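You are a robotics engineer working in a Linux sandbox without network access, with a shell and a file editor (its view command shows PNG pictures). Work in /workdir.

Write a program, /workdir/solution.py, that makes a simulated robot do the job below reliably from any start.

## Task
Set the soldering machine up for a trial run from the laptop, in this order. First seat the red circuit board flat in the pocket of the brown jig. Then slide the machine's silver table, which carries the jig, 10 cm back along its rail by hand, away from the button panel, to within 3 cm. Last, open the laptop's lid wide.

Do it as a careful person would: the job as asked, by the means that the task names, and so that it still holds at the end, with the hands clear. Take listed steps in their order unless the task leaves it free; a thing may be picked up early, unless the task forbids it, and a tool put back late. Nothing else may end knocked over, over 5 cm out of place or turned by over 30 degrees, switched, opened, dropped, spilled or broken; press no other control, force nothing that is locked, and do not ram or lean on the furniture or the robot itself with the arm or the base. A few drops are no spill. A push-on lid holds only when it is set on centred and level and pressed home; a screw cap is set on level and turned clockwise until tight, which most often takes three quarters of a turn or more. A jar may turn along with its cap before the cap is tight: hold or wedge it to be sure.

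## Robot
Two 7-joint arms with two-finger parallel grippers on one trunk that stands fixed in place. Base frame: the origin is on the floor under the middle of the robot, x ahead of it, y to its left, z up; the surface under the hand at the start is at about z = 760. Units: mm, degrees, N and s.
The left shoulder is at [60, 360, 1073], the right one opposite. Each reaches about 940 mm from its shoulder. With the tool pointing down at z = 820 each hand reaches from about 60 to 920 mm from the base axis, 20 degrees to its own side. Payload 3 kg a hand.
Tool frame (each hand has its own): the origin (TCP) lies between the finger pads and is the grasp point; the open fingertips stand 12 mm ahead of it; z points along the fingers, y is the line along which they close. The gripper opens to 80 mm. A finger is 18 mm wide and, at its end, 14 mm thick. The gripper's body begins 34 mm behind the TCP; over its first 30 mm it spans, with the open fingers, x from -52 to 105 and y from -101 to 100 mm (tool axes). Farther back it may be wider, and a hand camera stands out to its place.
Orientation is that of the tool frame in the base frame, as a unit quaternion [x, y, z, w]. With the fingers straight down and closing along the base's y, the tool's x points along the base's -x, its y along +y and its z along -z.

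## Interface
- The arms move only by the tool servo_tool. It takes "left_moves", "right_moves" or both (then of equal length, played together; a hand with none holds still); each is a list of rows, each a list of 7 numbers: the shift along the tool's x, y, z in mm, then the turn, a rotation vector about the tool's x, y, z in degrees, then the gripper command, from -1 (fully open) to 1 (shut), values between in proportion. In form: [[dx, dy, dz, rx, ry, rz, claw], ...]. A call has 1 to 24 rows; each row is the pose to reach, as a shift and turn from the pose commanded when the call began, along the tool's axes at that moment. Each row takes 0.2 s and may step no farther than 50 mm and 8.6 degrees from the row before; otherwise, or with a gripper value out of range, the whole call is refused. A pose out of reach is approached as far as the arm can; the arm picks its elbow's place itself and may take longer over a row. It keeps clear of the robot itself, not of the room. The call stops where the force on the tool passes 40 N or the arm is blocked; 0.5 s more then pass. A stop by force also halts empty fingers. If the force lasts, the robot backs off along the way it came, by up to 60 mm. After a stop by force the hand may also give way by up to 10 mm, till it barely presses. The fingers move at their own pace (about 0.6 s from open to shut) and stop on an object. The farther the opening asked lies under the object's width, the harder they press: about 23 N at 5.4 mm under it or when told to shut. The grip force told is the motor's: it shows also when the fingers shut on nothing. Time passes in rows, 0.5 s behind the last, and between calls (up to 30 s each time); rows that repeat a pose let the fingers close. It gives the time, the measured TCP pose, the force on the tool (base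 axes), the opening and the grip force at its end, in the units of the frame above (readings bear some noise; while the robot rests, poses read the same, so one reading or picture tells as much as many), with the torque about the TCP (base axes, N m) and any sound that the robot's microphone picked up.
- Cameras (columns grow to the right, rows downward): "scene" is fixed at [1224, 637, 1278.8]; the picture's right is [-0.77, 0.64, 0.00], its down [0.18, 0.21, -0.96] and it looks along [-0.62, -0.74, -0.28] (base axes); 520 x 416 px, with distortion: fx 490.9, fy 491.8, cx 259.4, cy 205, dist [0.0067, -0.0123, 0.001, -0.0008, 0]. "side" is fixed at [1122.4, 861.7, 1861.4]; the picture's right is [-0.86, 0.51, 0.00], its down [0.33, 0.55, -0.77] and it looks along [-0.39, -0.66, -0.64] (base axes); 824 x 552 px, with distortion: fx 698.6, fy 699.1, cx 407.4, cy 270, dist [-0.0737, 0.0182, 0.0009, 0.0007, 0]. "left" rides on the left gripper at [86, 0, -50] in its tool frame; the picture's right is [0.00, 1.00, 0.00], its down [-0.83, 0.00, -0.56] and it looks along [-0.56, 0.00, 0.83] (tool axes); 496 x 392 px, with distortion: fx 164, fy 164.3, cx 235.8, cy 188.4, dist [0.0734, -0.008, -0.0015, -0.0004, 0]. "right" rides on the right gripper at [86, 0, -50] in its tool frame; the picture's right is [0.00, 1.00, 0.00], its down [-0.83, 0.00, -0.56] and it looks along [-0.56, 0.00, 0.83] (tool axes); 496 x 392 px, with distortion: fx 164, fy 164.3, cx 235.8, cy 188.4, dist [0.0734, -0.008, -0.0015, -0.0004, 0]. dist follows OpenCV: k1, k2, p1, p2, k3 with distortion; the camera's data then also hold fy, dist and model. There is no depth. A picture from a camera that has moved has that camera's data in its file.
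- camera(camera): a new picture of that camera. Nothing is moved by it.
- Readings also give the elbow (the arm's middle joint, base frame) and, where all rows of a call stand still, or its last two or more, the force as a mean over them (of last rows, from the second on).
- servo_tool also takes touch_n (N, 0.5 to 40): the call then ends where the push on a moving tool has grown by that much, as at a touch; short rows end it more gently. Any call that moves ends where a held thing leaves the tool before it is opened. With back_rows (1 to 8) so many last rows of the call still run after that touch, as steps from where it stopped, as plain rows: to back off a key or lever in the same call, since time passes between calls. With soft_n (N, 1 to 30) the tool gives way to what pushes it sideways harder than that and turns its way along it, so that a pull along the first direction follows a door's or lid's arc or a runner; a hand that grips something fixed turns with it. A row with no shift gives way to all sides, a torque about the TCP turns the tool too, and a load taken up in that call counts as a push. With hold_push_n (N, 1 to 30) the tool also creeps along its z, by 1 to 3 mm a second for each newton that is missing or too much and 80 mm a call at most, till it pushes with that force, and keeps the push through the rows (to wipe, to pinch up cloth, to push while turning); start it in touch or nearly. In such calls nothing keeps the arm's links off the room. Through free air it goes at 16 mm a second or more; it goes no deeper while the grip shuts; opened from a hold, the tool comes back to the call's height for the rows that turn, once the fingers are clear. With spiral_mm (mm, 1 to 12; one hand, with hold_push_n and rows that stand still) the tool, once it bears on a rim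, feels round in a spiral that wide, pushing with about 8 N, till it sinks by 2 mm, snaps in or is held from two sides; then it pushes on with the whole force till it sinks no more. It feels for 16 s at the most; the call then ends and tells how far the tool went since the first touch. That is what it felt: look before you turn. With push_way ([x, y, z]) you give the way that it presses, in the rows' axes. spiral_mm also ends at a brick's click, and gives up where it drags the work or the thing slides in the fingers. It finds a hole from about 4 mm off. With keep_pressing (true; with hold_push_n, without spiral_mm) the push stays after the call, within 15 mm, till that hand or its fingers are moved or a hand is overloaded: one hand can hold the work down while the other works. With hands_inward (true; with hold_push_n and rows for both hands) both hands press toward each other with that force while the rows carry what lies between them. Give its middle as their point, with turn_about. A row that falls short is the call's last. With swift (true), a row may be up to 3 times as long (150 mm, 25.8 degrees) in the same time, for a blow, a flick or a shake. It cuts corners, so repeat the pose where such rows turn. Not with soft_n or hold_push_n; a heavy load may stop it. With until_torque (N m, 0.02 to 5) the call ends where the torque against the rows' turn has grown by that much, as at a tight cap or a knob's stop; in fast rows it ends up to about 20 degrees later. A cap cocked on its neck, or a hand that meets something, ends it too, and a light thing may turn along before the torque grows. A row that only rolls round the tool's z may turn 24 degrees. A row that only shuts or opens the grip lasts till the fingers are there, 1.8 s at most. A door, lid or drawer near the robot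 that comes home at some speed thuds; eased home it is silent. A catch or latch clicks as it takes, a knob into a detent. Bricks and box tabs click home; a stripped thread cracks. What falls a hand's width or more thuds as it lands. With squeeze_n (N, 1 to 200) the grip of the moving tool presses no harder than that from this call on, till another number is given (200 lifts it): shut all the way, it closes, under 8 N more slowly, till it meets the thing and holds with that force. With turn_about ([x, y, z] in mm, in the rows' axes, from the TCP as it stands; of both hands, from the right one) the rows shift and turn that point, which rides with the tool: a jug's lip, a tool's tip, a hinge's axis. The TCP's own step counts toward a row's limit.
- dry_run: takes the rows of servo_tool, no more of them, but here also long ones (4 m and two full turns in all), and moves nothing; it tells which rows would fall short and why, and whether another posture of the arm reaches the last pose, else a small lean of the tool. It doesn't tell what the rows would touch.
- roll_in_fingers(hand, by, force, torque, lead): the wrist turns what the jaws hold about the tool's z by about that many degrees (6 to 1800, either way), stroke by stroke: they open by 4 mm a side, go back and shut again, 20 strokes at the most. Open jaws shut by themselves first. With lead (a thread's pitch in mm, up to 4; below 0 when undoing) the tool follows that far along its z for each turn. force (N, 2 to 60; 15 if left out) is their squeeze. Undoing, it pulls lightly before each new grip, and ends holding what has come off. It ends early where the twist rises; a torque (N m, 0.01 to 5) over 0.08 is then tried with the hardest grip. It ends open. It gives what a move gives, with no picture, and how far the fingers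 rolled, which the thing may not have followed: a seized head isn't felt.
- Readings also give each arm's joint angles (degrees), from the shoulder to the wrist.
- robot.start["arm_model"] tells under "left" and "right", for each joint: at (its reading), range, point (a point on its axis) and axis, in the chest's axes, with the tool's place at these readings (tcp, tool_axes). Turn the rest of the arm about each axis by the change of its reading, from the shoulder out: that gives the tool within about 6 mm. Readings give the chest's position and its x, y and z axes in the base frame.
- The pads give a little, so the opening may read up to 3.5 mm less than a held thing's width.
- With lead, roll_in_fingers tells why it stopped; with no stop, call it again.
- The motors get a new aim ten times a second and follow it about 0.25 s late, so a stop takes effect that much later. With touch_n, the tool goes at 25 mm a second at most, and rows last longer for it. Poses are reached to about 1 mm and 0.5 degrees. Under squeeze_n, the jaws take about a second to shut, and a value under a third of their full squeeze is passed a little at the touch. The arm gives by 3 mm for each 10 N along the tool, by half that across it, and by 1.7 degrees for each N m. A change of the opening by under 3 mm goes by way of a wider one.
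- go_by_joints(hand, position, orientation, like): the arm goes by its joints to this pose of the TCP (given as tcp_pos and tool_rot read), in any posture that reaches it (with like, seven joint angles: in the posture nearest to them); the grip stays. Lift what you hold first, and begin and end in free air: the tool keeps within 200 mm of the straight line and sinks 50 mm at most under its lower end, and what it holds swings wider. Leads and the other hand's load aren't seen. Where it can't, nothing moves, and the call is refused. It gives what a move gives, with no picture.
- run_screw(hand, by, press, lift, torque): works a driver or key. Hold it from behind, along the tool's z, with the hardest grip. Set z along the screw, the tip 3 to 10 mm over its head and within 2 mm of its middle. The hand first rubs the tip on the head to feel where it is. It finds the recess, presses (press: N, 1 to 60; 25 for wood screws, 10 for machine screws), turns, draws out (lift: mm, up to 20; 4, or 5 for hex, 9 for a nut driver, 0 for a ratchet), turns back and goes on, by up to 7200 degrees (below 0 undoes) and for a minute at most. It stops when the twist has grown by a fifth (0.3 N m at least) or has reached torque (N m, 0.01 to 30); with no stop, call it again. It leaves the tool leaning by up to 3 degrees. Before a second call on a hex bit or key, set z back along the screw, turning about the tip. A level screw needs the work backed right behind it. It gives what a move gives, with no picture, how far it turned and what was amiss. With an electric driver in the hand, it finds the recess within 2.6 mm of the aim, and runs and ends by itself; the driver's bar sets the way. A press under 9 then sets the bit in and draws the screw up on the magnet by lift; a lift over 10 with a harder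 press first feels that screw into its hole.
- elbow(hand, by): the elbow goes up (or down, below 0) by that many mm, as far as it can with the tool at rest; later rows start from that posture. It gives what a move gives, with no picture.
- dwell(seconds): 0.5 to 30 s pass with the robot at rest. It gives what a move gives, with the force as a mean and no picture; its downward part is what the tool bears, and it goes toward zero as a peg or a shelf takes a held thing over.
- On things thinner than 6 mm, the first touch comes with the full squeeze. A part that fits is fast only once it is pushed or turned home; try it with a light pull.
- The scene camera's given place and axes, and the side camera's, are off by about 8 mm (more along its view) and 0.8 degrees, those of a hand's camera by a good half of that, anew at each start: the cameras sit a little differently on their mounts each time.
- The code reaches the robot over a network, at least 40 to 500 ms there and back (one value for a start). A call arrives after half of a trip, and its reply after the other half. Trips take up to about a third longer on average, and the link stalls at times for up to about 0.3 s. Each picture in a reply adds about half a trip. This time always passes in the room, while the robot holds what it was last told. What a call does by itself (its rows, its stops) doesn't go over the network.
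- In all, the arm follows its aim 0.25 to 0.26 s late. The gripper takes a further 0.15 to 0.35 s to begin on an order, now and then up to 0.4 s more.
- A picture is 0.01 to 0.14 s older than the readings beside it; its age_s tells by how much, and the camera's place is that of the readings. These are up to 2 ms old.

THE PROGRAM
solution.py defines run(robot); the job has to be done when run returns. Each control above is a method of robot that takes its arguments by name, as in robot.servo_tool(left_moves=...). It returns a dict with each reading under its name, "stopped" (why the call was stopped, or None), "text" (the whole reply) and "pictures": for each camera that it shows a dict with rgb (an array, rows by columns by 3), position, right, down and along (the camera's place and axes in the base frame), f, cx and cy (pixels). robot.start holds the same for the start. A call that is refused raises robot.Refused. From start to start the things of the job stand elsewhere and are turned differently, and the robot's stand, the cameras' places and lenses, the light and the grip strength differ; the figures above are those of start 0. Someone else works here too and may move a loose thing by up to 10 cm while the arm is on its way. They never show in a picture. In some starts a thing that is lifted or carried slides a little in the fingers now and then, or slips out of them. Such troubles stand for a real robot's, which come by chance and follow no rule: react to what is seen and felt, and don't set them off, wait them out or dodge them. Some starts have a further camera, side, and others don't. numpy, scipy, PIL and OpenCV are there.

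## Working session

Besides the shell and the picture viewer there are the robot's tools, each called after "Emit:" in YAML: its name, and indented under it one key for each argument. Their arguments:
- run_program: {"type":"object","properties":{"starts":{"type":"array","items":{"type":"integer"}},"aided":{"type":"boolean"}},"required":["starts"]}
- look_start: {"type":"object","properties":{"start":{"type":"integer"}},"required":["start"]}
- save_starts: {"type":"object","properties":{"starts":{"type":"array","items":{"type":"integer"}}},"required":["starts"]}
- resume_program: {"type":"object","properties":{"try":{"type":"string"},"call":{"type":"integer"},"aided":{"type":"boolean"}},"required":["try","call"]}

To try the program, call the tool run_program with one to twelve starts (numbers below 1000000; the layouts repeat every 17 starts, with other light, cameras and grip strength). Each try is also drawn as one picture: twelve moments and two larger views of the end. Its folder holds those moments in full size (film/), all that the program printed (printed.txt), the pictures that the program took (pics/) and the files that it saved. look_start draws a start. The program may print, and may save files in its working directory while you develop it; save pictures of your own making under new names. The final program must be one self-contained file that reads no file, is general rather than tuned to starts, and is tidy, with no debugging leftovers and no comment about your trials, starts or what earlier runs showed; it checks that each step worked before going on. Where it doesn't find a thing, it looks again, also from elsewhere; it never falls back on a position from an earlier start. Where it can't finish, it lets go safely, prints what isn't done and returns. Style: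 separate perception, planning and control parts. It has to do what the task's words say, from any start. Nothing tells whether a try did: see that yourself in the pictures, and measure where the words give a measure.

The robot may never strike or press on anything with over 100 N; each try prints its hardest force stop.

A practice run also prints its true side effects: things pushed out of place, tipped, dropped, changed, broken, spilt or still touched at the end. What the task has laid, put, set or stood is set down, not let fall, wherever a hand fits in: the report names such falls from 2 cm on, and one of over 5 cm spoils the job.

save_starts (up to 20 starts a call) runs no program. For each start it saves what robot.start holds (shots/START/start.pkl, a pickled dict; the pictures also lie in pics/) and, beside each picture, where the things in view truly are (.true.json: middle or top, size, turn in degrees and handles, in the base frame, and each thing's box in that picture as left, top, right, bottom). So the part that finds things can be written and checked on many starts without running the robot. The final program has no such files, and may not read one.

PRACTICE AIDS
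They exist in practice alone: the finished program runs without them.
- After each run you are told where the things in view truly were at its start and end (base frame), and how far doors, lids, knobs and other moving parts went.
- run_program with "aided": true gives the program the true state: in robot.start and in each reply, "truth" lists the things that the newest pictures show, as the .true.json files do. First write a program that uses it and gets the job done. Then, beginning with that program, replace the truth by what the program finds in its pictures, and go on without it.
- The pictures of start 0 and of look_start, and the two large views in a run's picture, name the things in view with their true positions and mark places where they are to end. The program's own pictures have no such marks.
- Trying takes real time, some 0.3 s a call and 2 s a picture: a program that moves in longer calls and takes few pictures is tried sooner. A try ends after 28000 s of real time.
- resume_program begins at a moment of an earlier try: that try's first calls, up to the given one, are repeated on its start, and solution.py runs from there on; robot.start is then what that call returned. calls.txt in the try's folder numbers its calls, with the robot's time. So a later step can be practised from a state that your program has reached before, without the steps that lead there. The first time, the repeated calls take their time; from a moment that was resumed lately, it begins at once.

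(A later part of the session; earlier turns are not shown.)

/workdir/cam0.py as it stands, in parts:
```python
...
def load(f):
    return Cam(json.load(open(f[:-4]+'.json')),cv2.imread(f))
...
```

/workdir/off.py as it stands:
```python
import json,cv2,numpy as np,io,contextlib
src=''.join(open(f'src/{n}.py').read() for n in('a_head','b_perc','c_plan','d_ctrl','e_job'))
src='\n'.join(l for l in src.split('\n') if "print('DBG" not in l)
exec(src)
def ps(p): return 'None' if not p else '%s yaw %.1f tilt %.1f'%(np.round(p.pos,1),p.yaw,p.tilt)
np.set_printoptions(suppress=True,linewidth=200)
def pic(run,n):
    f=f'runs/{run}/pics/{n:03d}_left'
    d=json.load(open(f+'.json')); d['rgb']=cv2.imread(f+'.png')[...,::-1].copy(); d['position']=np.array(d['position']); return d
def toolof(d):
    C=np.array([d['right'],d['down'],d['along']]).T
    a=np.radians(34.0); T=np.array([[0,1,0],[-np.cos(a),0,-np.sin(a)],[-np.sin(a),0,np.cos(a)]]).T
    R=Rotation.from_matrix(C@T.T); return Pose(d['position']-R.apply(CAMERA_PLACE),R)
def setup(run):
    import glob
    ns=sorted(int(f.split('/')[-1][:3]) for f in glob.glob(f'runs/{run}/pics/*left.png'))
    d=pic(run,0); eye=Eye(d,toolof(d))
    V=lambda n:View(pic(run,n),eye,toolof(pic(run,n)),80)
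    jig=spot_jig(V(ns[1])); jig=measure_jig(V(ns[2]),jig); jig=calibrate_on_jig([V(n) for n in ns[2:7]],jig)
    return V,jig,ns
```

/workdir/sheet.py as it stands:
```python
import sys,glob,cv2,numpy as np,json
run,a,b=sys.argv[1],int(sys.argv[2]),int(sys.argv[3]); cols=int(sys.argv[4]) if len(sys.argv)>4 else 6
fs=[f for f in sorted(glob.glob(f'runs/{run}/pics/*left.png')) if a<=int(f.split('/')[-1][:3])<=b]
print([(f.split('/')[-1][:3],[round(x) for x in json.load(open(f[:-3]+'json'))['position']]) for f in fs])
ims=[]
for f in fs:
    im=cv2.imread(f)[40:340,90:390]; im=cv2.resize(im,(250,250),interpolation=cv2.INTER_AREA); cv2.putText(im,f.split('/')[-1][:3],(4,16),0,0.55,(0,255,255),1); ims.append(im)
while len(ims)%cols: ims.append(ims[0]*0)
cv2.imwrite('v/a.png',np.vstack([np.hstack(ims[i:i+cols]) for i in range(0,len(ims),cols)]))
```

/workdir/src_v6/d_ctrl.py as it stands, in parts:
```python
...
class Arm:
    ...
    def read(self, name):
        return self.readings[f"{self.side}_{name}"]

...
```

Emit:
run_program:
  starts: [265,266,267,268,269,270,271,272,273,274,275,276]

```text
start 265: the program ran to its end; ended at 160 s after 101 calls; force stops 0; side effects: none; picture: runs/050_start265/film.png
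truly, at the start (base frame, mm): circuit board middle [388.0, 97.0, 766.0], turned -169.0 degrees; jig pocket top [780.0, 220.0, 960.0], turned -90.0 degrees; sliding table middle [853.0, 200.0, 929.0], slid to -0.0 (shut 0.0, open 380.0); laptop lid middle [802.0, -315.0, 791.0], turned to -0.0 degrees (shut 0.0, open 135.0); board jig middle [780.0, 220.0, 956.0], turned -90.0 degrees; green cycle button middle [694.0, 162.0, 844.0], slid to -0.0 (shut 0.0, open 3.0); blue in button middle [694.0, 187.0, 844.0], slid to -0.0 (shut 0.0, open 3.0); yellow reset button middle [694.0, 161.0, 812.0], slid to -0.0 (shut 0.0, open 3.0); white out button middle [694.0, 187.0, 812.0], slid to -0.0 (shut 0.0, open 3.0); rubber stamp middle [515.0, -350.0, 794.0], turned -85.0 degrees; circuit board middle [535.0, 127.0, 769.0], turned -91.0 degrees; blue board tray middle [535.0, 35.0, 766.0], turned -90.0 degrees; table power switch middle [695.0, -23.0, 816.0], turned to 12.0 degrees (shut -12.0, open 12.0); red emergency stop middle [681.0, -52.0, 822.0], slid to 0.0 (shut 0.0, open 6.0); ink pad middle [535.0, -455.0, 766.0], turned -88.0 degrees; tester lid middle [361.0, -510.0, 843.0], turned to -0.0 degrees (shut 0.0, open 105.0)
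truly, at the end (base frame, mm): circuit board middle [880.0, 220.0, 966.0], turned -90.0 degrees; jig pocket top [880.0, 220.0, 960.0], turned -90.0 degrees; sliding table middle [953.0, 200.0, 929.0], slid to 99.9 (shut 0.0, open 380.0); laptop lid middle [964.0, -374.0, 872.0], turned to 128.1 degrees (shut 0.0, open 135.0); tester lid middle [361.0, -510.0, 843.0], turned to -0.0 degrees (shut 0.0, open 105.0); pen middle [550.0, 320.0, 765.0], turned -8.0 degrees; circuit board middle [540.0, 403.0, 769.0], turned -90.0 degrees; blue in button middle [694.0, 187.0, 844.0], slid to -0.0 (shut 0.0, open 3.0); green cycle button middle [694.0, 162.0, 844.0], slid to -0.0 (shut 0.0, open 3.0); ink pad middle [535.0, -455.0, 766.0], turned -88.0 degrees; circuit board middle [540.0, 495.0, 769.0], turned -92.0 degrees; rubber stamp middle [515.0, -350.0, 794.0], turned -85.0 degrees; black board tray middle [540.0, 495.0, 766.0], turned -90.0 degrees; white out button middle [694.0, 187.0, 812.0], slid to -0.0 (shut 0.0, open 3.0); board tester middle [365.0, -550.0, 803.0], turned -90.0 degrees; circuit board middle [535.0, 127.0, 769.0], turned -91.0 degrees
truly, parts that move: sliding table slides from 0 (shut) to 380 (open) mm: -0 at the start, -0 to 99.9 on the way, 99.9 at the end; laptop lid turns from 0 (shut) to 135 (open) degrees: -0 at the start, -0 to 128.1 on the way, 128.1 at the end; green cycle button slides from 0 (shut) to 3 (open) mm: -0 at the start, -0 to -0 on the way, -0 at the end; blue in button slides from 0 (shut) to 3 (open) mm: -0 at the start, -0 to -0 on the way, -0 at the end; yellow reset button slides from 0 (shut) to 3 (open) mm: -0 at the start, -0 to -0 on the way, -0 at the end; white out button slides from 0 (shut) to 3 (open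) mm: -0 at the start, -0 to -0 on the way, -0 at the end; table power switch turns from -12 (shut) to 12 (open) degrees: 12 at the start, 12 to 12 on the way, 12 at the end; red emergency stop slides from 0 (shut) to 6 (open) mm: 0 at the start, 0 to 0 on the way, 0 at the end
Done: the board is seated, the table is slid back and the laptop is open.

start 266: the program ran to its end; ended at 158 s after 99 calls; force stops 0; side effects: none; picture: runs/050_start266/film.png
truly, at the start (base frame, mm): circuit board middle [302.0, 134.0, 766.0], turned 130.0 degrees; jig pocket top [780.0, 220.0, 960.0], turned -90.0 degrees; sliding table middle [854.0, 200.0, 929.0], slid to -0.0 (shut 0.0, open 380.0); laptop lid middle [802.0, -315.0, 791.0], turned to -0.0 degrees (shut 0.0, open 135.0); board jig middle [780.0, 220.0, 956.0], turned -90.0 degrees; soldering station switch middle [689.0, 563.0, 964.0], turned to -12.0 degrees (shut -12.0, open 12.0); rubber stamp middle [515.0, -350.0, 794.0], turned -85.0 degrees; blue in button middle [695.0, 187.0, 844.0], slid to -0.0 (shut 0.0, open 3.0); green cycle button middle [695.0, 162.0, 844.0], slid to -0.0 (shut 0.0, open 3.0); job card middle [530.0, -210.0, 761.0], turned -93.0 degrees; red emergency stop middle [681.0, -52.0, 822.0], slid to 0.0 (shut 0.0, open 6.0)
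truly, at the end (base frame, mm): circuit board middle [880.0, 220.0, 966.0], turned 90.0 degrees; jig pocket top [880.0, 220.0, 960.0], turned -90.0 degrees; sliding table middle [953.0, 200.0, 929.0], slid to 99.6 (shut 0.0, open 380.0); laptop lid middle [963.0, -374.0, 872.0], turned to 127.9 degrees (shut 0.0, open 135.0); tester lid middle [360.0, -510.0, 843.0], turned to -0.0 degrees (shut 0.0, open 105.0); pen middle [550.0, 320.0, 765.0], turned -8.0 degrees; blue in button middle [695.0, 187.0, 844.0], slid to -0.0 (shut 0.0, open 3.0); circuit board middle [471.0, 192.0, 769.0], turned -91.0 degrees; circuit board middle [476.0, 468.0, 769.0], turned -90.0 degrees; green cycle button middle [695.0, 162.0, 844.0], slid to -0.0 (shut 0.0, open 3.0); ink pad middle [535.0, -455.0, 766.0], turned -88.0 degrees; rubber stamp middle [515.0, -350.0, 794.0], turned -85.0 degrees; white out button middle [695.0, 187.0, 812.0], slid to -0.0 (shut 0.0, open 3.0); board tester middle [365.0, -550.0, 803.0], turned -90.0 degrees; yellow reset button middle [695.0, 161.0, 812.0], slid to -0.0 (shut 0.0, open 3.0); test button middle [343.0, -606.0, 813.0], slid to -0.0 (shut 0.0, open 3.0)
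truly, parts that move: sliding table slides from 0 (shut) to 380 (open) mm: -0 at the start, -0 to 99.6 on the way, 99.6 at the end; laptop lid turns from 0 (shut) to 135 (open) degrees: -0 at the start, -0 to 127.9 on the way, 127.9 at the end; soldering station switch turns from -12 (shut) to 12 (open) degrees: -12 at the start, -12 to -12 on the way, -12 at the end; blue in button slides from 0 (shut) to 3 (open) mm: -0 at the start, -0 to -0 on the way, -0 at the end; green cycle button slides from 0 (shut) to 3 (open) mm: -0 at the start, -0 to -0 on the way, -0 at the end; red emergency stop slides from 0 (shut) to 6 (open) mm: 0 at the start, 0 to 0 on the way, 0 at the end; tester lid turns from 0 (shut) to 105 (open) degrees: -0 at the start, -0 to -0 on the way, -0 at the end; test button slides from 0 (shut) to 3 (open) mm: -0 at the start, -0 to -0 on the way, -0 at the end
Done: the board is seated, the table is slid back and the laptop is open.

start 267: the program ran to its end; ended at 159 s after 93 calls; force stops 0; side effects: none; picture: runs/050_start267/film.png
truly, at the start (base frame, mm): circuit board middle [240.0, 169.0, 766.0], turned -94.0 degrees; jig pocket top [780.0, 320.0, 960.0], turned -90.0 degrees; sliding table middle [854.0, 300.0, 929.0], slid to -0.0 (shut 0.0, open 380.0); laptop lid middle [802.0, -215.0, 791.0], turned to -0.0 degrees (shut 0.0, open 135.0); board jig middle [780.0, 320.0, 956.0], turned -90.0 degrees; blue in button middle [695.0, 287.0, 844.0], slid to -0.0 (shut 0.0, open 3.0); green cycle button middle [695.0, 262.0, 844.0], slid to -0.0 (shut 0.0, open 3.0)
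truly, at the end (base frame, mm): circuit board middle [880.0, 321.0, 966.0], turned -90.0 degrees; jig pocket top [880.0, 321.0, 960.0], turned -90.0 degrees; sliding table middle [953.0, 300.0, 929.0], slid to 99.6 (shut 0.0, open 380.0); laptop lid middle [963.0, -274.0, 872.0], turned to 128.0 degrees (shut 0.0, open 135.0); tester lid middle [360.0, -410.0, 843.0], turned to -0.0 degrees (shut 0.0, open 105.0); circuit board middle [386.0, 292.0, 769.0], turned -91.0 degrees; pen middle [550.0, 420.0, 765.0], turned -8.0 degrees; test button middle [343.0, -506.0, 813.0], slid to -0.0 (shut 0.0, open 3.0); blue board tray middle [386.0, 200.0, 766.0], turned -90.0 degrees; charger lead middle [583.0, -557.0, 767.0]; board tester middle [365.0, -450.0, 803.0], turned -90.0 degrees; board tester plug middle [723.0, -655.0, 830.0], turned -90.0 degrees; ink pad middle [535.0, -355.0, 766.0], turned -88.0 degrees; board tester cord middle [591.0, -596.0, 767.0]; board jig middle [880.0, 321.0, 956.0], turned -90.0 degrees
truly, parts that move: sliding table slides from 0 (shut) to 380 (open) mm: -0 at the start, -0 to 99.6 on the way, 99.6 at the end; laptop lid turns from 0 (shut) to 135 (open) degrees: -0 at the start, -0 to 128 on the way, 128 at the end; blue in button slides from 0 (shut) to 3 (open) mm: -0 at the start, -0 to -0 on the way, -0 at the end; green cycle button slides from 0 (shut) to 3 (open) mm: -0 at the start, -0 to -0 on the way, -0 at the end; tester lid turns from 0 (shut) to 105 (open) degrees: -0 at the start, -0 to -0 on the way, -0 at the end; test button slides from 0 (shut) to 3 (open) mm: -0 at the start, -0 to -0 on the way, -0 at the end; red emergency stop slides from 0 (shut) to 6 (open) mm: 0 at the start, 0 to 0 on the way, 0 at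 the end; yellow reset button slides from 0 (shut) to 3 (open) mm: -0 at the start, -0 to -0 on the way, -0 at the end
Done: the board is seated, the table is slid back and the laptop is open.

start 268: the program ran to its end; ended at 161 s after 98 calls; force stops 0; side effects: none; picture: runs/050_start268/film.png
truly, at the start (base frame, mm): circuit board middle [445.0, -62.0, 766.0], turned 10.0 degrees; jig pocket top [780.0, 320.0, 960.0], turned -90.0 degrees; sliding table middle [854.0, 300.0, 929.0], slid to -0.0 (shut 0.0, open 380.0); laptop lid middle [802.0, -215.0, 791.0], turned to -0.0 degrees (shut 0.0, open 135.0); board jig middle [780.0, 320.0, 956.0], turned -90.0 degrees
truly, at the end (base frame, mm): circuit board middle [879.0, 322.0, 966.0], turned 91.0 degrees; jig pocket top [879.0, 321.0, 960.0], turned -89.0 degrees; sliding table middle [953.0, 300.0, 929.0], slid to 99.7 (shut 0.0, open 380.0); laptop lid middle [963.0, -274.0, 872.0], turned to 128.0 degrees (shut 0.0, open 135.0); tester lid middle [360.0, -410.0, 843.0], turned to -0.0 degrees (shut 0.0, open 105.0); circuit board middle [535.0, 236.0, 769.0], turned -91.0 degrees; pen middle [550.0, 420.0, 765.0], turned -8.0 degrees; test button middle [343.0, -506.0, 813.0], slid to -0.0 (shut 0.0, open 3.0); charger lead middle [583.0, -557.0, 767.0]; board tester plug middle [723.0, -655.0, 830.0], turned -90.0 degrees; board tester middle [365.0, -450.0, 803.0], turned -90.0 degrees; circuit board middle [540.0, 512.0, 769.0], turned -90.0 degrees; board tester cord middle [591.0, -596.0, 767.0]; ink pad middle [535.0, -355.0, 766.0], turned -88.0 degrees; blue board tray middle [535.0, 144.0, 766.0], turned -90.0 degrees; board jig middle [879.0, 321.0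, 956.0], turned -89.0 degrees
truly, parts that move: sliding table slides from 0 (shut) to 380 (open) mm: -0 at the start, -0 to 99.7 on the way, 99.7 at the end; laptop lid turns from 0 (shut) to 135 (open) degrees: -0 at the start, -0 to 128 on the way, 128 at the end; tester lid turns from 0 (shut) to 105 (open) degrees: -0 at the start, -0 to -0 on the way, -0 at the end; test button slides from 0 (shut) to 3 (open) mm: -0 at the start, -0 to -0 on the way, -0 at the end; green cycle button slides from 0 (shut) to 3 (open) mm: -0 at the start, -0 to -0 on the way, -0 at the end; blue in button slides from 0 (shut) to 3 (open) mm: -0 at the start, -0 to -0 on the way, -0 at the end; yellow reset button slides from 0 (shut) to 3 (open) mm: -0 at the start, -0 to -0 on the way, -0 at the end; white out button slides from 0 (shut) to 3 (open) mm: -0 at the start, -0 to -0 on the way, -0 at the end
Done: the board is seated, the table is slid back and the laptop is open.

start 269: the program ran to its end; ended at 194 s after 108 calls; force stops 0; side effects: none; picture: runs/050_start269/film.png
truly, at the start (base frame, mm): circuit board middle [333.0, -163.0, 766.0], turned -78.0 degrees; jig pocket top [780.0, 170.0, 960.0], turned -90.0 degrees; sliding table middle [853.0, 150.0, 929.0], slid to -0.0 (shut 0.0, open 380.0); laptop lid middle [802.0, -365.0, 791.0], turned to -0.0 degrees (shut 0.0, open 135.0); board jig middle [780.0, 170.0, 956.0], turned -90.0 degrees; blue in button middle [695.0, 137.0, 844.0], slid to -0.0 (shut 0.0, open 3.0); green cycle button middle [695.0, 112.0, 844.0], slid to -0.0 (shut 0.0, open 3.0); white out button middle [695.0, 137.0, 812.0], slid to -0.0 (shut 0.0, open 3.0); yellow reset button middle [695.0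, 111.0, 812.0], slid to -0.0 (shut 0.0, open 3.0); soldering station switch middle [689.0, 513.0, 964.0], turned to -12.0 degrees (shut -12.0, open 12.0); soldering iron middle [874.0, 379.0, 905.0], turned -90.0 degrees
truly, at the end (base frame, mm): circuit board middle [881.0, 169.0, 966.0], turned -90.0 degrees; jig pocket top [881.0, 170.0, 960.0], turned -90.0 degrees; sliding table middle [954.0, 150.0, 929.0], slid to 100.6 (shut 0.0, open 380.0); laptop lid middle [964.0, -424.0, 872.0], turned to 128.4 degrees (shut 0.0, open 135.0); circuit board middle [540.0, 375.0, 769.0], turned -90.0 degrees; tester lid middle [360.0, -560.0, 843.0], turned to -0.0 degrees (shut 0.0, open 105.0); pen middle [550.0, 270.0, 765.0], turned -8.0 degrees; rubber stamp middle [515.0, -400.0, 794.0], turned -85.0 degrees; circuit board middle [540.0, 467.0, 769.0], turned -92.0 degrees; black board tray middle [540.0, 467.0, 766.0], turned -90.0 degrees; ink pad middle [535.0, -505.0, 766.0], turned -88.0 degrees; blue in button middle [695.0, 137.0, 844.0], slid to -0.0 (shut 0.0, open 3.0); green cycle button middle [695.0, 112.0, 844.0], slid to -0.0 (shut 0.0, open 3.0); board tester middle [365.0, -600.0, 803.0], turned -90.0 degrees; white out button middle [695.0, 137.0, 812.0], slid to -0.0 (shut 0.0, open 3.0); circuit board middle [540.0, 559.0, 769.0], turned -89.0 degrees
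truly, parts that move: sliding table slides from 0 (shut) to 380 (open) mm: -0 at the start, -0 to 100.6 on the way, 100.6 at the end; laptop lid turns from 0 (shut) to 135 (open) degrees: -0 at the start, -0 to 128.4 on the way, 128.4 at the end; blue in button slides from 0 (shut) to 3 (open) mm: -0 at the start, -0 to -0 on the way, -0 at the end; green cycle button slides from 0 (shut) to 3 (open) mm: -0 at the start, -0 to -0 on the way, -0 at the end; white out button slides from 0 (shut) to 3 (open) mm: -0 at the start, -0 to -0 on the way, -0 at the end; yellow reset button slides from 0 (shut) to 3 (open) mm: -0 at the start, -0 to -0 on the way, -0 at the end; soldering station switch turns from -12 (shut) to 12 (open) degrees: -12 at the start, -12 to -12 on the way, -12 at the end; tester lid turns from 0 (shut) to 105 (open) degrees: -0 at the start, -0 to -0 on the way, -0 at the end
Done: the board is seated, the table is slid back and the laptop is open.

start 270: the program ran to its end; ended at 157 s after 94 calls; force stops 0; side effects: none; picture: runs/050_start270/film.png
truly, at the start (base frame, mm): circuit board middle [240.0, 25.0, 766.0], turned 89.0 degrees; jig pocket top [780.0, 270.0, 960.0], turned -90.0 degrees; sliding table middle [853.0, 250.0, 929.0], slid to -0.0 (shut 0.0, open 380.0); laptop lid middle [802.0, -265.0, 791.0], turned to -0.0 degrees (shut 0.0, open 135.0); board jig middle [780.0, 270.0, 956.0], turned -90.0 degrees; blue in button middle [694.0, 237.0, 844.0], slid to -0.0 (shut 0.0, open 3.0); rubber stamp middle [515.0, -300.0, 794.0], turned -85.0 degrees; green cycle button middle [694.0, 212.0, 844.0], slid to -0.0 (shut 0.0, open 3.0); soldering station switch middle [689.0, 613.0, 964.0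], turned to -12.0 degrees (shut -12.0, open 12.0)
truly, at the end (base frame, mm): circuit board middle [880.0, 270.0, 966.0], turned 90.0 degrees; jig pocket top [880.0, 270.0, 960.0], turned -90.0 degrees; sliding table middle [953.0, 250.0, 929.0], slid to 99.5 (shut 0.0, open 380.0); laptop lid middle [964.0, -324.0, 872.0], turned to 128.1 degrees (shut 0.0, open 135.0); tester lid middle [361.0, -460.0, 843.0], turned to -0.0 degrees (shut 0.0, open 105.0); pen middle [550.0, 370.0, 765.0], turned -8.0 degrees; circuit board middle [435.0, 242.0, 769.0], turned -91.0 degrees; ink pad middle [535.0, -405.0, 766.0], turned -88.0 degrees; test button middle [343.0, -556.0, 813.0], slid to -0.0 (shut 0.0, open 3.0); yellow reset button middle [694.0, 211.0, 812.0], slid to -0.0 (shut 0.0, open 3.0); board tester middle [365.0, -500.0, 803.0], turned -90.0 degrees; circuit board middle [440.0, 518.0, 769.0], turned -90.0 degrees; charger lead middle [583.0, -607.0, 767.0]; blue board tray middle [435.0, 150.0, 766.0], turned -90.0 degrees; rubber stamp middle [515.0, -300.0, 794.0], turned -85.0 degrees; board tester cord middle [591.0, -646.0, 767.0]
truly, parts that move: sliding table slides from 0 (shut) to 380 (open) mm: -0 at the start, -0 to 99.5 on the way, 99.5 at the end; laptop lid turns from 0 (shut) to 135 (open) degrees: -0 at the start, -0 to 128.1 on the way, 128.1 at the end; blue in button slides from 0 (shut) to 3 (open) mm: -0 at the start, -0 to -0 on the way, -0 at the end; green cycle button slides from 0 (shut) to 3 (open) mm: -0 at the start, -0 to -0 on the way, -0 at the end; soldering station switch turns from -12 (shut) to 12 (open) degrees: -12 at the start, -12 to -12 on the way, -12 at the end; tester lid turns from 0 (shut) to 105 (open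) degrees: -0 at the start, -0 to -0 on the way, -0 at the end; test button slides from 0 (shut) to 3 (open) mm: -0 at the start, -0 to -0 on the way, -0 at the end; white out button slides from 0 (shut) to 3 (open) mm: -0 at the start, -0 to -0 on the way, -0 at the end
Done: the board is seated, the table is slid back and the laptop is open.

start 271: the program ran to its end; ended at 173 s after 110 calls; force stops 0; side effects: none; picture: runs/050_start271/film.png
truly, at the start (base frame, mm): circuit board middle [293.0, -72.0, 766.0], turned -137.0 degrees; jig pocket top [780.0, 220.0, 960.0], turned -90.0 degrees; sliding table middle [853.0, 200.0, 929.0], slid to -0.0 (shut 0.0, open 380.0); laptop lid middle [802.0, -315.0, 791.0], turned to -0.0 degrees (shut 0.0, open 135.0); board jig middle [780.0, 220.0, 956.0], turned -90.0 degrees; rubber stamp middle [515.0, -350.0, 794.0], turned -85.0 degrees; green cycle button middle [694.0, 162.0, 844.0], slid to -0.0 (shut 0.0, open 3.0); blue in button middle [694.0, 187.0, 844.0], slid to -0.0 (shut 0.0, open 3.0); tester lid middle [361.0, -510.0, 843.0], turned to -0.0 degrees (shut 0.0, open 105.0); job card middle [530.0, -210.0, 761.0], turned -93.0 degrees; yellow reset button middle [694.0, 161.0, 812.0], slid to -0.0 (shut 0.0, open 3.0); white out button middle [694.0, 187.0, 812.0], slid to -0.0 (shut 0.0, open 3.0); ink pad middle [535.0, -455.0, 766.0], turned -88.0 degrees
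truly, at the end (base frame, mm): circuit board middle [885.0, 222.0, 966.0], turned -91.0 degrees; jig pocket top [885.0, 222.0, 960.0], turned -91.0 degrees; sliding table middle [955.0, 200.0, 929.0], slid to 101.3 (shut 0.0, open 380.0); laptop lid middle [963.0, -374.0, 872.0], turned to 127.9 degrees (shut 0.0, open 135.0); tester lid middle [361.0, -510.0, 843.0], turned to -0.0 degrees (shut 0.0, open 105.0); pen middle [550.0, 320.0, 765.0], turned -8.0 degrees; circuit board middle [540.0, 419.0, 769.0], turned -90.0 degrees; green cycle button middle [694.0, 162.0, 844.0], slid to -0.0 (shut 0.0, open 3.0); ink pad middle [535.0, -455.0, 766.0], turned -88.0 degrees; rubber stamp middle [515.0, -350.0, 794.0], turned -85.0 degrees; circuit board middle [540.0, 511.0, 769.0], turned -92.0 degrees; white out button middle [694.0, 187.0, 812.0], slid to -0.0 (shut 0.0, open 3.0); circuit board middle [535.0, 143.0, 769.0], turned -91.0 degrees; board tester middle [365.0, -550.0, 803.0], turned -90.0 degrees; black board tray middle [540.0, 511.0, 766.0], turned -90.0 degrees; test button middle [343.0, -606.0, 813.0], slid to -0.0 (shut 0.0, open 3.0)
truly, parts that move: sliding table slides from 0 (shut) to 380 (open) mm: -0 at the start, -0 to 101.3 on the way, 101.3 at the end; laptop lid turns from 0 (shut) to 135 (open) degrees: -0 at the start, -0 to 127.9 on the way, 127.9 at the end; green cycle button slides from 0 (shut) to 3 (open) mm: -0 at the start, -0 to -0 on the way, -0 at the end; blue in button slides from 0 (shut) to 3 (open) mm: -0 at the start, -0 to -0 on the way, -0 at the end; tester lid turns from 0 (shut) to 105 (open) degrees: -0 at the start, -0 to -0 on the way, -0 at the end; yellow reset button slides from 0 (shut) to 3 (open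) mm: -0 at the start, -0 to -0 on the way, -0 at the end; white out button slides from 0 (shut) to 3 (open) mm: -0 at the start, -0 to -0 on the way, -0 at the end; test button slides from 0 (shut) to 3 (open) mm: -0 at the start, -0 to -0 on the way, -0 at the end
Done: the board is seated, the table is slid back and the laptop is open.

start 272: the program ran to its end; ended at 179 s after 93 calls; force stops 0; side effects: none; picture: runs/050_start272/film.png
truly, at the start (base frame, mm): circuit board middle [265.0, 26.0, 766.0], turned 71.0 degrees; jig pocket top [780.0, 270.0, 960.0], turned -90.0 degrees; sliding table middle [854.0, 250.0, 929.0], slid to -0.0 (shut 0.0, open 380.0); laptop lid middle [802.0, -265.0, 791.0], turned to -0.0 degrees (shut 0.0, open 135.0); board jig middle [780.0, 270.0, 956.0], turned -90.0 degrees; blue in button middle [695.0, 237.0, 844.0], slid to -0.0 (shut 0.0, open 3.0); green cycle button middle [695.0, 212.0, 844.0], slid to -0.0 (shut 0.0, open 3.0); soldering station switch middle [689.0, 613.0, 964.0], turned to -12.0 degrees (shut -12.0, open 12.0); circuit board middle [535.0, 214.0, 769.0], turned -91.0 degrees; pen middle [550.0, 370.0, 765.0], turned -8.0 degrees; rubber stamp middle [515.0, -300.0, 794.0], turned -85.0 degrees
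truly, at the end (base frame, mm): circuit board middle [880.0, 270.0, 966.0], turned 90.0 degrees; jig pocket top [880.0, 270.0, 960.0], turned -90.0 degrees; sliding table middle [954.0, 250.0, 929.0], slid to 100.2 (shut 0.0, open 380.0); laptop lid middle [963.0, -324.0, 873.0], turned to 127.7 degrees (shut 0.0, open 135.0); tester lid middle [360.0, -460.0, 843.0], turned to -0.0 degrees (shut 0.0, open 105.0); pen middle [550.0, 370.0, 765.0], turned -8.0 degrees; circuit board middle [535.0, 214.0, 769.0], turned -91.0 degrees; circuit board middle [540.0, 490.0, 769.0], turned -90.0 degrees; yellow reset button middle [695.0, 211.0, 812.0], slid to -0.0 (shut 0.0, open 3.0); ink pad middle [535.0, -405.0, 766.0], turned -88.0 degrees; test button middle [343.0, -556.0, 813.0], slid to -0.0 (shut 0.0, open 3.0); board tester middle [365.0, -500.0, 803.0], turned -90.0 degrees; charger lead middle [583.0, -607.0, 767.0]; rubber stamp middle [515.0, -300.0, 794.0], turned -85.0 degrees; blue board tray middle [535.0, 122.0, 766.0], turned -90.0 degrees; board tester cord middle [591.0, -646.0, 767.0]
truly, parts that move: sliding table slides from 0 (shut) to 380 (open) mm: -0 at the start, -0 to 100.2 on the way, 100.2 at the end; laptop lid turns from 0 (shut) to 135 (open) degrees: -0 at the start, -0 to 127.7 on the way, 127.7 at the end; blue in button slides from 0 (shut) to 3 (open) mm: -0 at the start, -0 to -0 on the way, -0 at the end; green cycle button slides from 0 (shut) to 3 (open) mm: -0 at the start, -0 to -0 on the way, -0 at the end; soldering station switch turns from -12 (shut) to 12 (open) degrees: -12 at the start, -12 to -12 on the way, -12 at the end; tester lid turns from 0 (shut) to 105 (open) degrees: -0 at the start, -0 to -0 on the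 way, -0 at the end; test button slides from 0 (shut) to 3 (open) mm: -0 at the start, -0 to -0 on the way, -0 at the end; table power switch turns from -12 (shut) to 12 (open) degrees: 12 at the start, 12 to 12 on the way, 12 at the end
Done: the board is seated, the table is slid back and the laptop is open.

start 273: the program ran to its end; ended at 172 s after 95 calls; force stops 0; side effects: none; picture: runs/050_start273/film.png
truly, at the start (base frame, mm): circuit board middle [371.0, 11.0, 766.0], turned -168.0 degrees; jig pocket top [780.0, 170.0, 960.0], turned -90.0 degrees; sliding table middle [853.0, 150.0, 929.0], slid to -0.0 (shut 0.0, open 380.0); laptop lid middle [802.0, -365.0, 791.0], turned to -0.0 degrees (shut 0.0, open 135.0); board jig middle [780.0, 170.0, 956.0], turned -90.0 degrees; soldering station switch middle [689.0, 513.0, 964.0], turned to -12.0 degrees (shut -12.0, open 12.0)
truly, at the end (base frame, mm): circuit board middle [879.0, 170.0, 966.0], turned -90.0 degrees; jig pocket top [880.0, 170.0, 960.0], turned -90.0 degrees; sliding table middle [953.0, 150.0, 929.0], slid to 99.5 (shut 0.0, open 380.0); laptop lid middle [964.0, -424.0, 872.0], turned to 128.1 degrees (shut 0.0, open 135.0); circuit board middle [489.0, 418.0, 769.0], turned -90.0 degrees; tester lid middle [361.0, -560.0, 843.0], turned to -0.0 degrees (shut 0.0, open 105.0); pen middle [550.0, 270.0, 765.0], turned -8.0 degrees; rubber stamp middle [515.0, -400.0, 794.0], turned -85.0 degrees; ink pad middle [535.0, -505.0, 766.0], turned -88.0 degrees; circuit board middle [489.0, 510.0, 769.0], turned -92.0 degrees; blue in button middle [694.0, 137.0, 844.0], slid to -0.0 (shut 0.0, open 3.0); circuit board middle [484.0, 142.0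, 769.0], turned -91.0 degrees; black board tray middle [489.0, 510.0, 766.0], turned -90.0 degrees; green cycle button middle [694.0, 112.0, 844.0], slid to -0.0 (shut 0.0, open 3.0); board tester middle [365.0, -600.0, 803.0], turned -90.0 degrees; white out button middle [694.0, 137.0, 812.0], slid to -0.0 (shut 0.0, open 3.0)
truly, parts that move: sliding table slides from 0 (shut) to 380 (open) mm: -0 at the start, -0 to 99.5 on the way, 99.5 at the end; laptop lid turns from 0 (shut) to 135 (open) degrees: -0 at the start, -0 to 128.1 on the way, 128.1 at the end; soldering station switch turns from -12 (shut) to 12 (open) degrees: -12 at the start, -12 to -12 on the way, -12 at the end; tester lid turns from 0 (shut) to 105 (open) degrees: -0 at the start, -0 to -0 on the way, -0 at the end; blue in button slides from 0 (shut) to 3 (open) mm: -0 at the start, -0 to -0 on the way, -0 at the end; green cycle button slides from 0 (shut) to 3 (open) mm: -0 at the start, -0 to -0 on the way, -0 at the end; white out button slides from 0 (shut) to 3 (open) mm: -0 at the start, -0 to -0 on the way, -0 at the end; yellow reset button slides from 0 (shut) to 3 (open) mm: -0 at the start, -0 to -0 on the way, -0 at the end
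Done: the board is seated, the table is slid back and the laptop is open.

start 274: the program ran to its end; ended at 195 s after 94 calls; force stops 0; side effects: none; picture: runs/050_start274/film.png
truly, at the start (base frame, mm): circuit board middle [294.0, 24.0, 766.0], turned 165.0 degrees; jig pocket top [780.0, 170.0, 960.0], turned -90.0 degrees; sliding table middle [853.0, 150.0, 929.0], slid to -0.0 (shut 0.0, open 380.0); laptop lid middle [802.0, -365.0, 791.0], turned to -0.0 degrees (shut 0.0, open 135.0); board jig middle [780.0, 170.0, 956.0], turned -90.0 degrees; green cycle button middle [695.0, 112.0, 844.0], slid to -0.0 (shut 0.0, open 3.0); blue in button middle [695.0, 137.0, 844.0], slid to -0.0 (shut 0.0, open 3.0); red emergency stop middle [681.0, -102.0, 822.0], slid to 0.0 (shut 0.0, open 6.0); rubber stamp middle [515.0, -400.0, 794.0], turned -85.0 degrees; job card middle [530.0, -260.0, 761.0], turned -93.0 degrees; yellow reset button middle [695.0, 111.0, 812.0], slid to -0.0 (shut 0.0, open 3.0); white out button middle [695.0, 137.0, 812.0], slid to -0.0 (shut 0.0, open 3.0); table power switch middle [695.0, -73.0, 816.0], turned to 12.0 degrees (shut -12.0, open 12.0); usb lead middle [730.0, -176.0, 768.0]
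truly, at the end (base frame, mm): circuit board middle [880.0, 171.0, 966.0], turned -90.0 degrees; jig pocket top [880.0, 171.0, 960.0], turned -90.0 degrees; sliding table middle [953.0, 150.0, 929.0], slid to 100.0 (shut 0.0, open 380.0); laptop lid middle [963.0, -424.0, 872.0], turned to 127.9 degrees (shut 0.0, open 135.0); circuit board middle [540.0, 369.0, 769.0], turned -90.0 degrees; tester lid middle [360.0, -560.0, 843.0], turned to -0.0 degrees (shut 0.0, open 105.0); pen middle [550.0, 270.0, 765.0], turned -8.0 degrees; rubber stamp middle [515.0, -400.0, 794.0], turned -85.0 degrees; black board tray middle [540.0, 461.0, 766.0], turned -90.0 degrees; ink pad middle [535.0, -505.0, 766.0], turned -88.0 degrees; blue in button middle [695.0, 137.0, 844.0], slid to -0.0 (shut 0.0, open 3.0); green cycle button middle [695.0, 112.0, 844.0], slid to -0.0 (shut 0.0, open 3.0); board tester middle [365.0, -600.0, 803.0], turned -90.0 degrees; white out button middle [695.0, 137.0, 812.0], slid to -0.0 (shut 0.0, open 3.0); circuit board middle [535.0, 93.0, 769.0], turned -91.0 degrees
truly, parts that move: sliding table slides from 0 (shut) to 380 (open) mm: -0 at the start, -0 to 100 on the way, 100 at the end; laptop lid turns from 0 (shut) to 135 (open) degrees: -0 at the start, -0 to 127.9 on the way, 127.9 at the end; green cycle button slides from 0 (shut) to 3 (open) mm: -0 at the start, -0 to -0 on the way, -0 at the end; blue in button slides from 0 (shut) to 3 (open) mm: -0 at the start, -0 to -0 on the way, -0 at the end; red emergency stop slides from 0 (shut) to 6 (open) mm: 0 at the start, 0 to 0 on the way, 0 at the end; yellow reset button slides from 0 (shut) to 3 (open) mm: -0 at the start, -0 to -0 on the way, -0 at the end; white out button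 slides from 0 (shut) to 3 (open) mm: -0 at the start, -0 to -0 on the way, -0 at the end; table power switch turns from -12 (shut) to 12 (open) degrees: 12 at the start, 12 to 12 on the way, 12 at the end
Done: the board is seated, the table is slid back and the laptop is open.

start 275: the program ran to its end; ended at 184 s after 93 calls; force stops 0; side effects: none; picture: runs/050_start275/film.png
truly, at the start (base frame, mm): circuit board middle [385.0, 29.0, 766.0], turned -140.0 degrees; jig pocket top [780.0, 320.0, 960.0], turned -90.0 degrees; sliding table middle [854.0, 300.0, 929.0], slid to -0.0 (shut 0.0, open 380.0); laptop lid middle [802.0, -215.0, 791.0], turned to -0.0 degrees (shut 0.0, open 135.0); rubber stamp middle [515.0, -250.0, 794.0], turned -85.0 degrees; board jig middle [780.0, 320.0, 956.0], turned -90.0 degrees; job card middle [530.0, -110.0, 761.0], turned -93.0 degrees; tester lid middle [360.0, -410.0, 843.0], turned to -0.0 degrees (shut 0.0, open 105.0); ink pad middle [535.0, -355.0, 766.0], turned -88.0 degrees; red emergency stop middle [681.0, 48.0, 822.0], slid to 0.0 (shut 0.0, open 6.0)
truly, at the end (base frame, mm): circuit board middle [880.0, 320.0, 966.0], turned -90.0 degrees; jig pocket top [880.0, 320.0, 960.0], turned -90.0 degrees; sliding table middle [953.0, 300.0, 929.0], slid to 99.7 (shut 0.0, open 380.0); laptop lid middle [963.0, -274.0, 873.0], turned to 127.7 degrees (shut 0.0, open 135.0); circuit board middle [535.0, 341.0, 769.0], turned -91.0 degrees; tester lid middle [360.0, -410.0, 843.0], turned to -0.0 degrees (shut 0.0, open 105.0); blue board tray middle [535.0, 249.0, 766.0], turned -90.0 degrees; pen middle [550.0, 420.0, 765.0], turned -8.0 degrees; test button middle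 [343.0, -506.0, 813.0], slid to -0.0 (shut 0.0, open 3.0); charger lead middle [583.0, -557.0, 767.0]; board tester middle [365.0, -450.0, 803.0], turned -90.0 degrees; board tester plug middle [723.0, -655.0, 830.0], turned -90.0 degrees; board tester cord middle [591.0, -596.0, 767.0]; ink pad middle [535.0, -355.0, 766.0], turned -88.0 degrees; board jig middle [880.0, 320.0, 956.0], turned -90.0 degrees
truly, parts that move: sliding table slides from 0 (shut) to 380 (open) mm: -0 at the start, -0 to 99.7 on the way, 99.7 at the end; laptop lid turns from 0 (shut) to 135 (open) degrees: -0 at the start, -0 to 127.7 on the way, 127.7 at the end; tester lid turns from 0 (shut) to 105 (open) degrees: -0 at the start, -0 to -0 on the way, -0 at the end; red emergency stop slides from 0 (shut) to 6 (open) mm: 0 at the start, 0 to 0 on the way, 0 at the end; test button slides from 0 (shut) to 3 (open) mm: -0 at the start, -0 to -0 on the way, -0 at the end; green cycle button slides from 0 (shut) to 3 (open) mm: -0 at the start, -0 to -0 on the way, -0 at the end; blue in button slides from 0 (shut) to 3 (open) mm: -0 at the start, -0 to -0 on the way, -0 at the end; yellow reset button slides from 0 (shut) to 3 (open) mm: -0 at the start, -0 to -0 on the way, -0 at the end
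Done: the board is seated, the table is slid back and the laptop is open.

start 276: the program ran to its end; ended at 367 s after 194 calls; force stops 0; side effects: none; picture: runs/050_start276/film.png
truly, at the start (base frame, mm): circuit board middle [420.0, -52.0, 766.0], turned 176.0 degrees; jig pocket top [780.0, 320.0, 960.0], turned -90.0 degrees; sliding table middle [854.0, 300.0, 929.0], slid to -0.0 (shut 0.0, open 380.0); laptop lid middle [802.0, -215.0, 791.0], turned to -0.0 degrees (shut 0.0, open 135.0); board jig middle [780.0, 320.0, 956.0], turned -90.0 degrees; rubber stamp middle [515.0, -250.0, 794.0], turned -85.0 degrees; tester lid middle [360.0, -410.0, 843.0], turned to -0.0 degrees (shut 0.0, open 105.0); job card middle [530.0, -110.0, 761.0], turned -93.0 degrees; ink pad middle [535.0, -355.0, 766.0], turned -88.0 degrees
truly, at the end (base frame, mm): circuit board middle [880.0, 320.0, 966.0], turned -90.0 degrees; jig pocket top [881.0, 320.0, 960.0], turned -90.0 degrees; sliding table middle [955.0, 300.0, 929.0], slid to 101.0 (shut 0.0, open 380.0); laptop lid middle [964.0, -274.0, 872.0], turned to 128.2 degrees (shut 0.0, open 135.0); tester lid middle [360.0, -410.0, 843.0], turned to -0.0 degrees (shut 0.0, open 105.0); circuit board middle [535.0, 228.0, 769.0], turned -91.0 degrees; pen middle [550.0, 420.0, 765.0], turned -8.0 degrees; test button middle [343.0, -506.0, 813.0], slid to -0.0 (shut 0.0, open 3.0); charger lead middle [583.0, -557.0, 767.0]; board tester plug middle [723.0, -655.0, 830.0], turned -90.0 degrees; circuit board middle [540.0, 504.0, 769.0], turned -90.0 degrees; board tester middle [365.0, -450.0, 803.0], turned -90.0 degrees; board tester cord middle [591.0, -596.0, 767.0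]; ink pad middle [535.0, -355.0, 766.0], turned -88.0 degrees; blue board tray middle [535.0, 136.0, 766.0], turned -90.0 degrees
truly, parts that move: sliding table slides from 0 (shut) to 380 (open) mm: -0 at the start, -0 to 101 on the way, 101 at the end; laptop lid turns from 0 (shut) to 135 (open) degrees: -0 at the start, -0 to 128.2 on the way, 128.2 at the end; tester lid turns from 0 (shut) to 105 (open) degrees: -0 at the start, -0 to -0 on the way, -0 at the end; test button slides from 0 (shut) to 3 (open) mm: -0 at the start, -0 to -0 on the way, -0 at the end; green cycle button slides from 0 (shut) to 3 (open) mm: -0 at the start, -0 to -0 on the way, -0 at the end; blue in button slides from 0 (shut) to 3 (open) mm: -0 at the start, -0 to -0 on the way, -0 at the end; yellow reset button slides from 0 (shut) to 3 (open) mm: -0 at the start, -0 to -0 on the way, -0 at the end; white out button slides from 0 (shut) to 3 (open) mm: -0 at the start, -0 to -0 on the way, -0 at the end
Done: the board is seated, the table is slid back and the laptop is open.
```

```bash
cd /workdir && cat > d34.py <<'E'
import glob,sys
exec(open('off.py').read())
for run in sorted(glob.glob('runs/050_*')):
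    seq=[]
    for f in sorted(glob.glob(run+'/pics/*left.json'))[7:]:
        d=json.load(open(f)); d['position']=np.array(d['position']); t=toolof(d)
        seq.append((int(f.split('/')[-1][:3]),t.pos.round().astype(int)))
    print(run[9:],'low grips:',[(n,p.tolist()) for n,p in seq if p[2]<792],'at jig:',sum(p[0]>700 and p[2]<1040 for n,p in seq),'right pics',len(glob.glob(run+'/pics/*right.json')))
E
python3 d34.py; python3 sheet.py 050_start276 19 200 8 >/dev/null; cp v/a.png v/b.png; python3 - <<'E'
import cv2,glob,numpy as np
ims=[]
for r in sorted(glob.glob('/workdir/runs/050_*')):
    im=cv2.imread(r+'/film.png')[400:600,995:1245]; im=cv2.resize(im,(375,300)); cv2.putText(im,r[-3:],(4,18),0,0.6,(0,0,255),2); ims.append(im)
cv2.imwrite('/workdir/v/c.png',np.vstack([np.hstack(ims[i:i+4]) for i in range(0,12,4)]))
im=cv2.imread('/workdir/v/b.png'); cv2.imwrite('/workdir/v/b.png',cv2.resize(im,None,fx=0.75,fy=0.75,interpolation=cv2.INTER_AREA))
E
```

```text
start265 low grips: [(31, [389, 98, 777])] at jig: 11 right pics 4
start266 low grips: [(31, [302, 132, 777])] at jig: 10 right pics 4
start267 low grips: [(31, [240, 168, 776])] at jig: 7 right pics 4
start268 low grips: [(31, [446, -61, 776])] at jig: 9 right pics 4
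start269 low grips: [(32, [334, -163, 777]), (56, [370, -117, 778])] at jig: 5 right pics 4
start270 low grips: [(32, [238, 26, 777])] at jig: 5 right pics 4
start271 low grips: [(38, [277, -151, 776])] at jig: 10 right pics 4
start272 low grips: [(33, [264, 25, 777])] at jig: 6 right pics 4
start273 low grips: [(32, [373, 13, 778])] at jig: 8 right pics 4
start274 low grips: [(33, [294, 25, 775])] at jig: 7 right pics 4
start275 low grips: [(33, [384, 31, 778])] at jig: 6 right pics 4
start276 low grips: [(37, [403, 7, 778]), (98, [402, 8, 778]), (120, [411, 19, 777]), (140, [410, 18, 777])] at jig: 12 right pics 6
```

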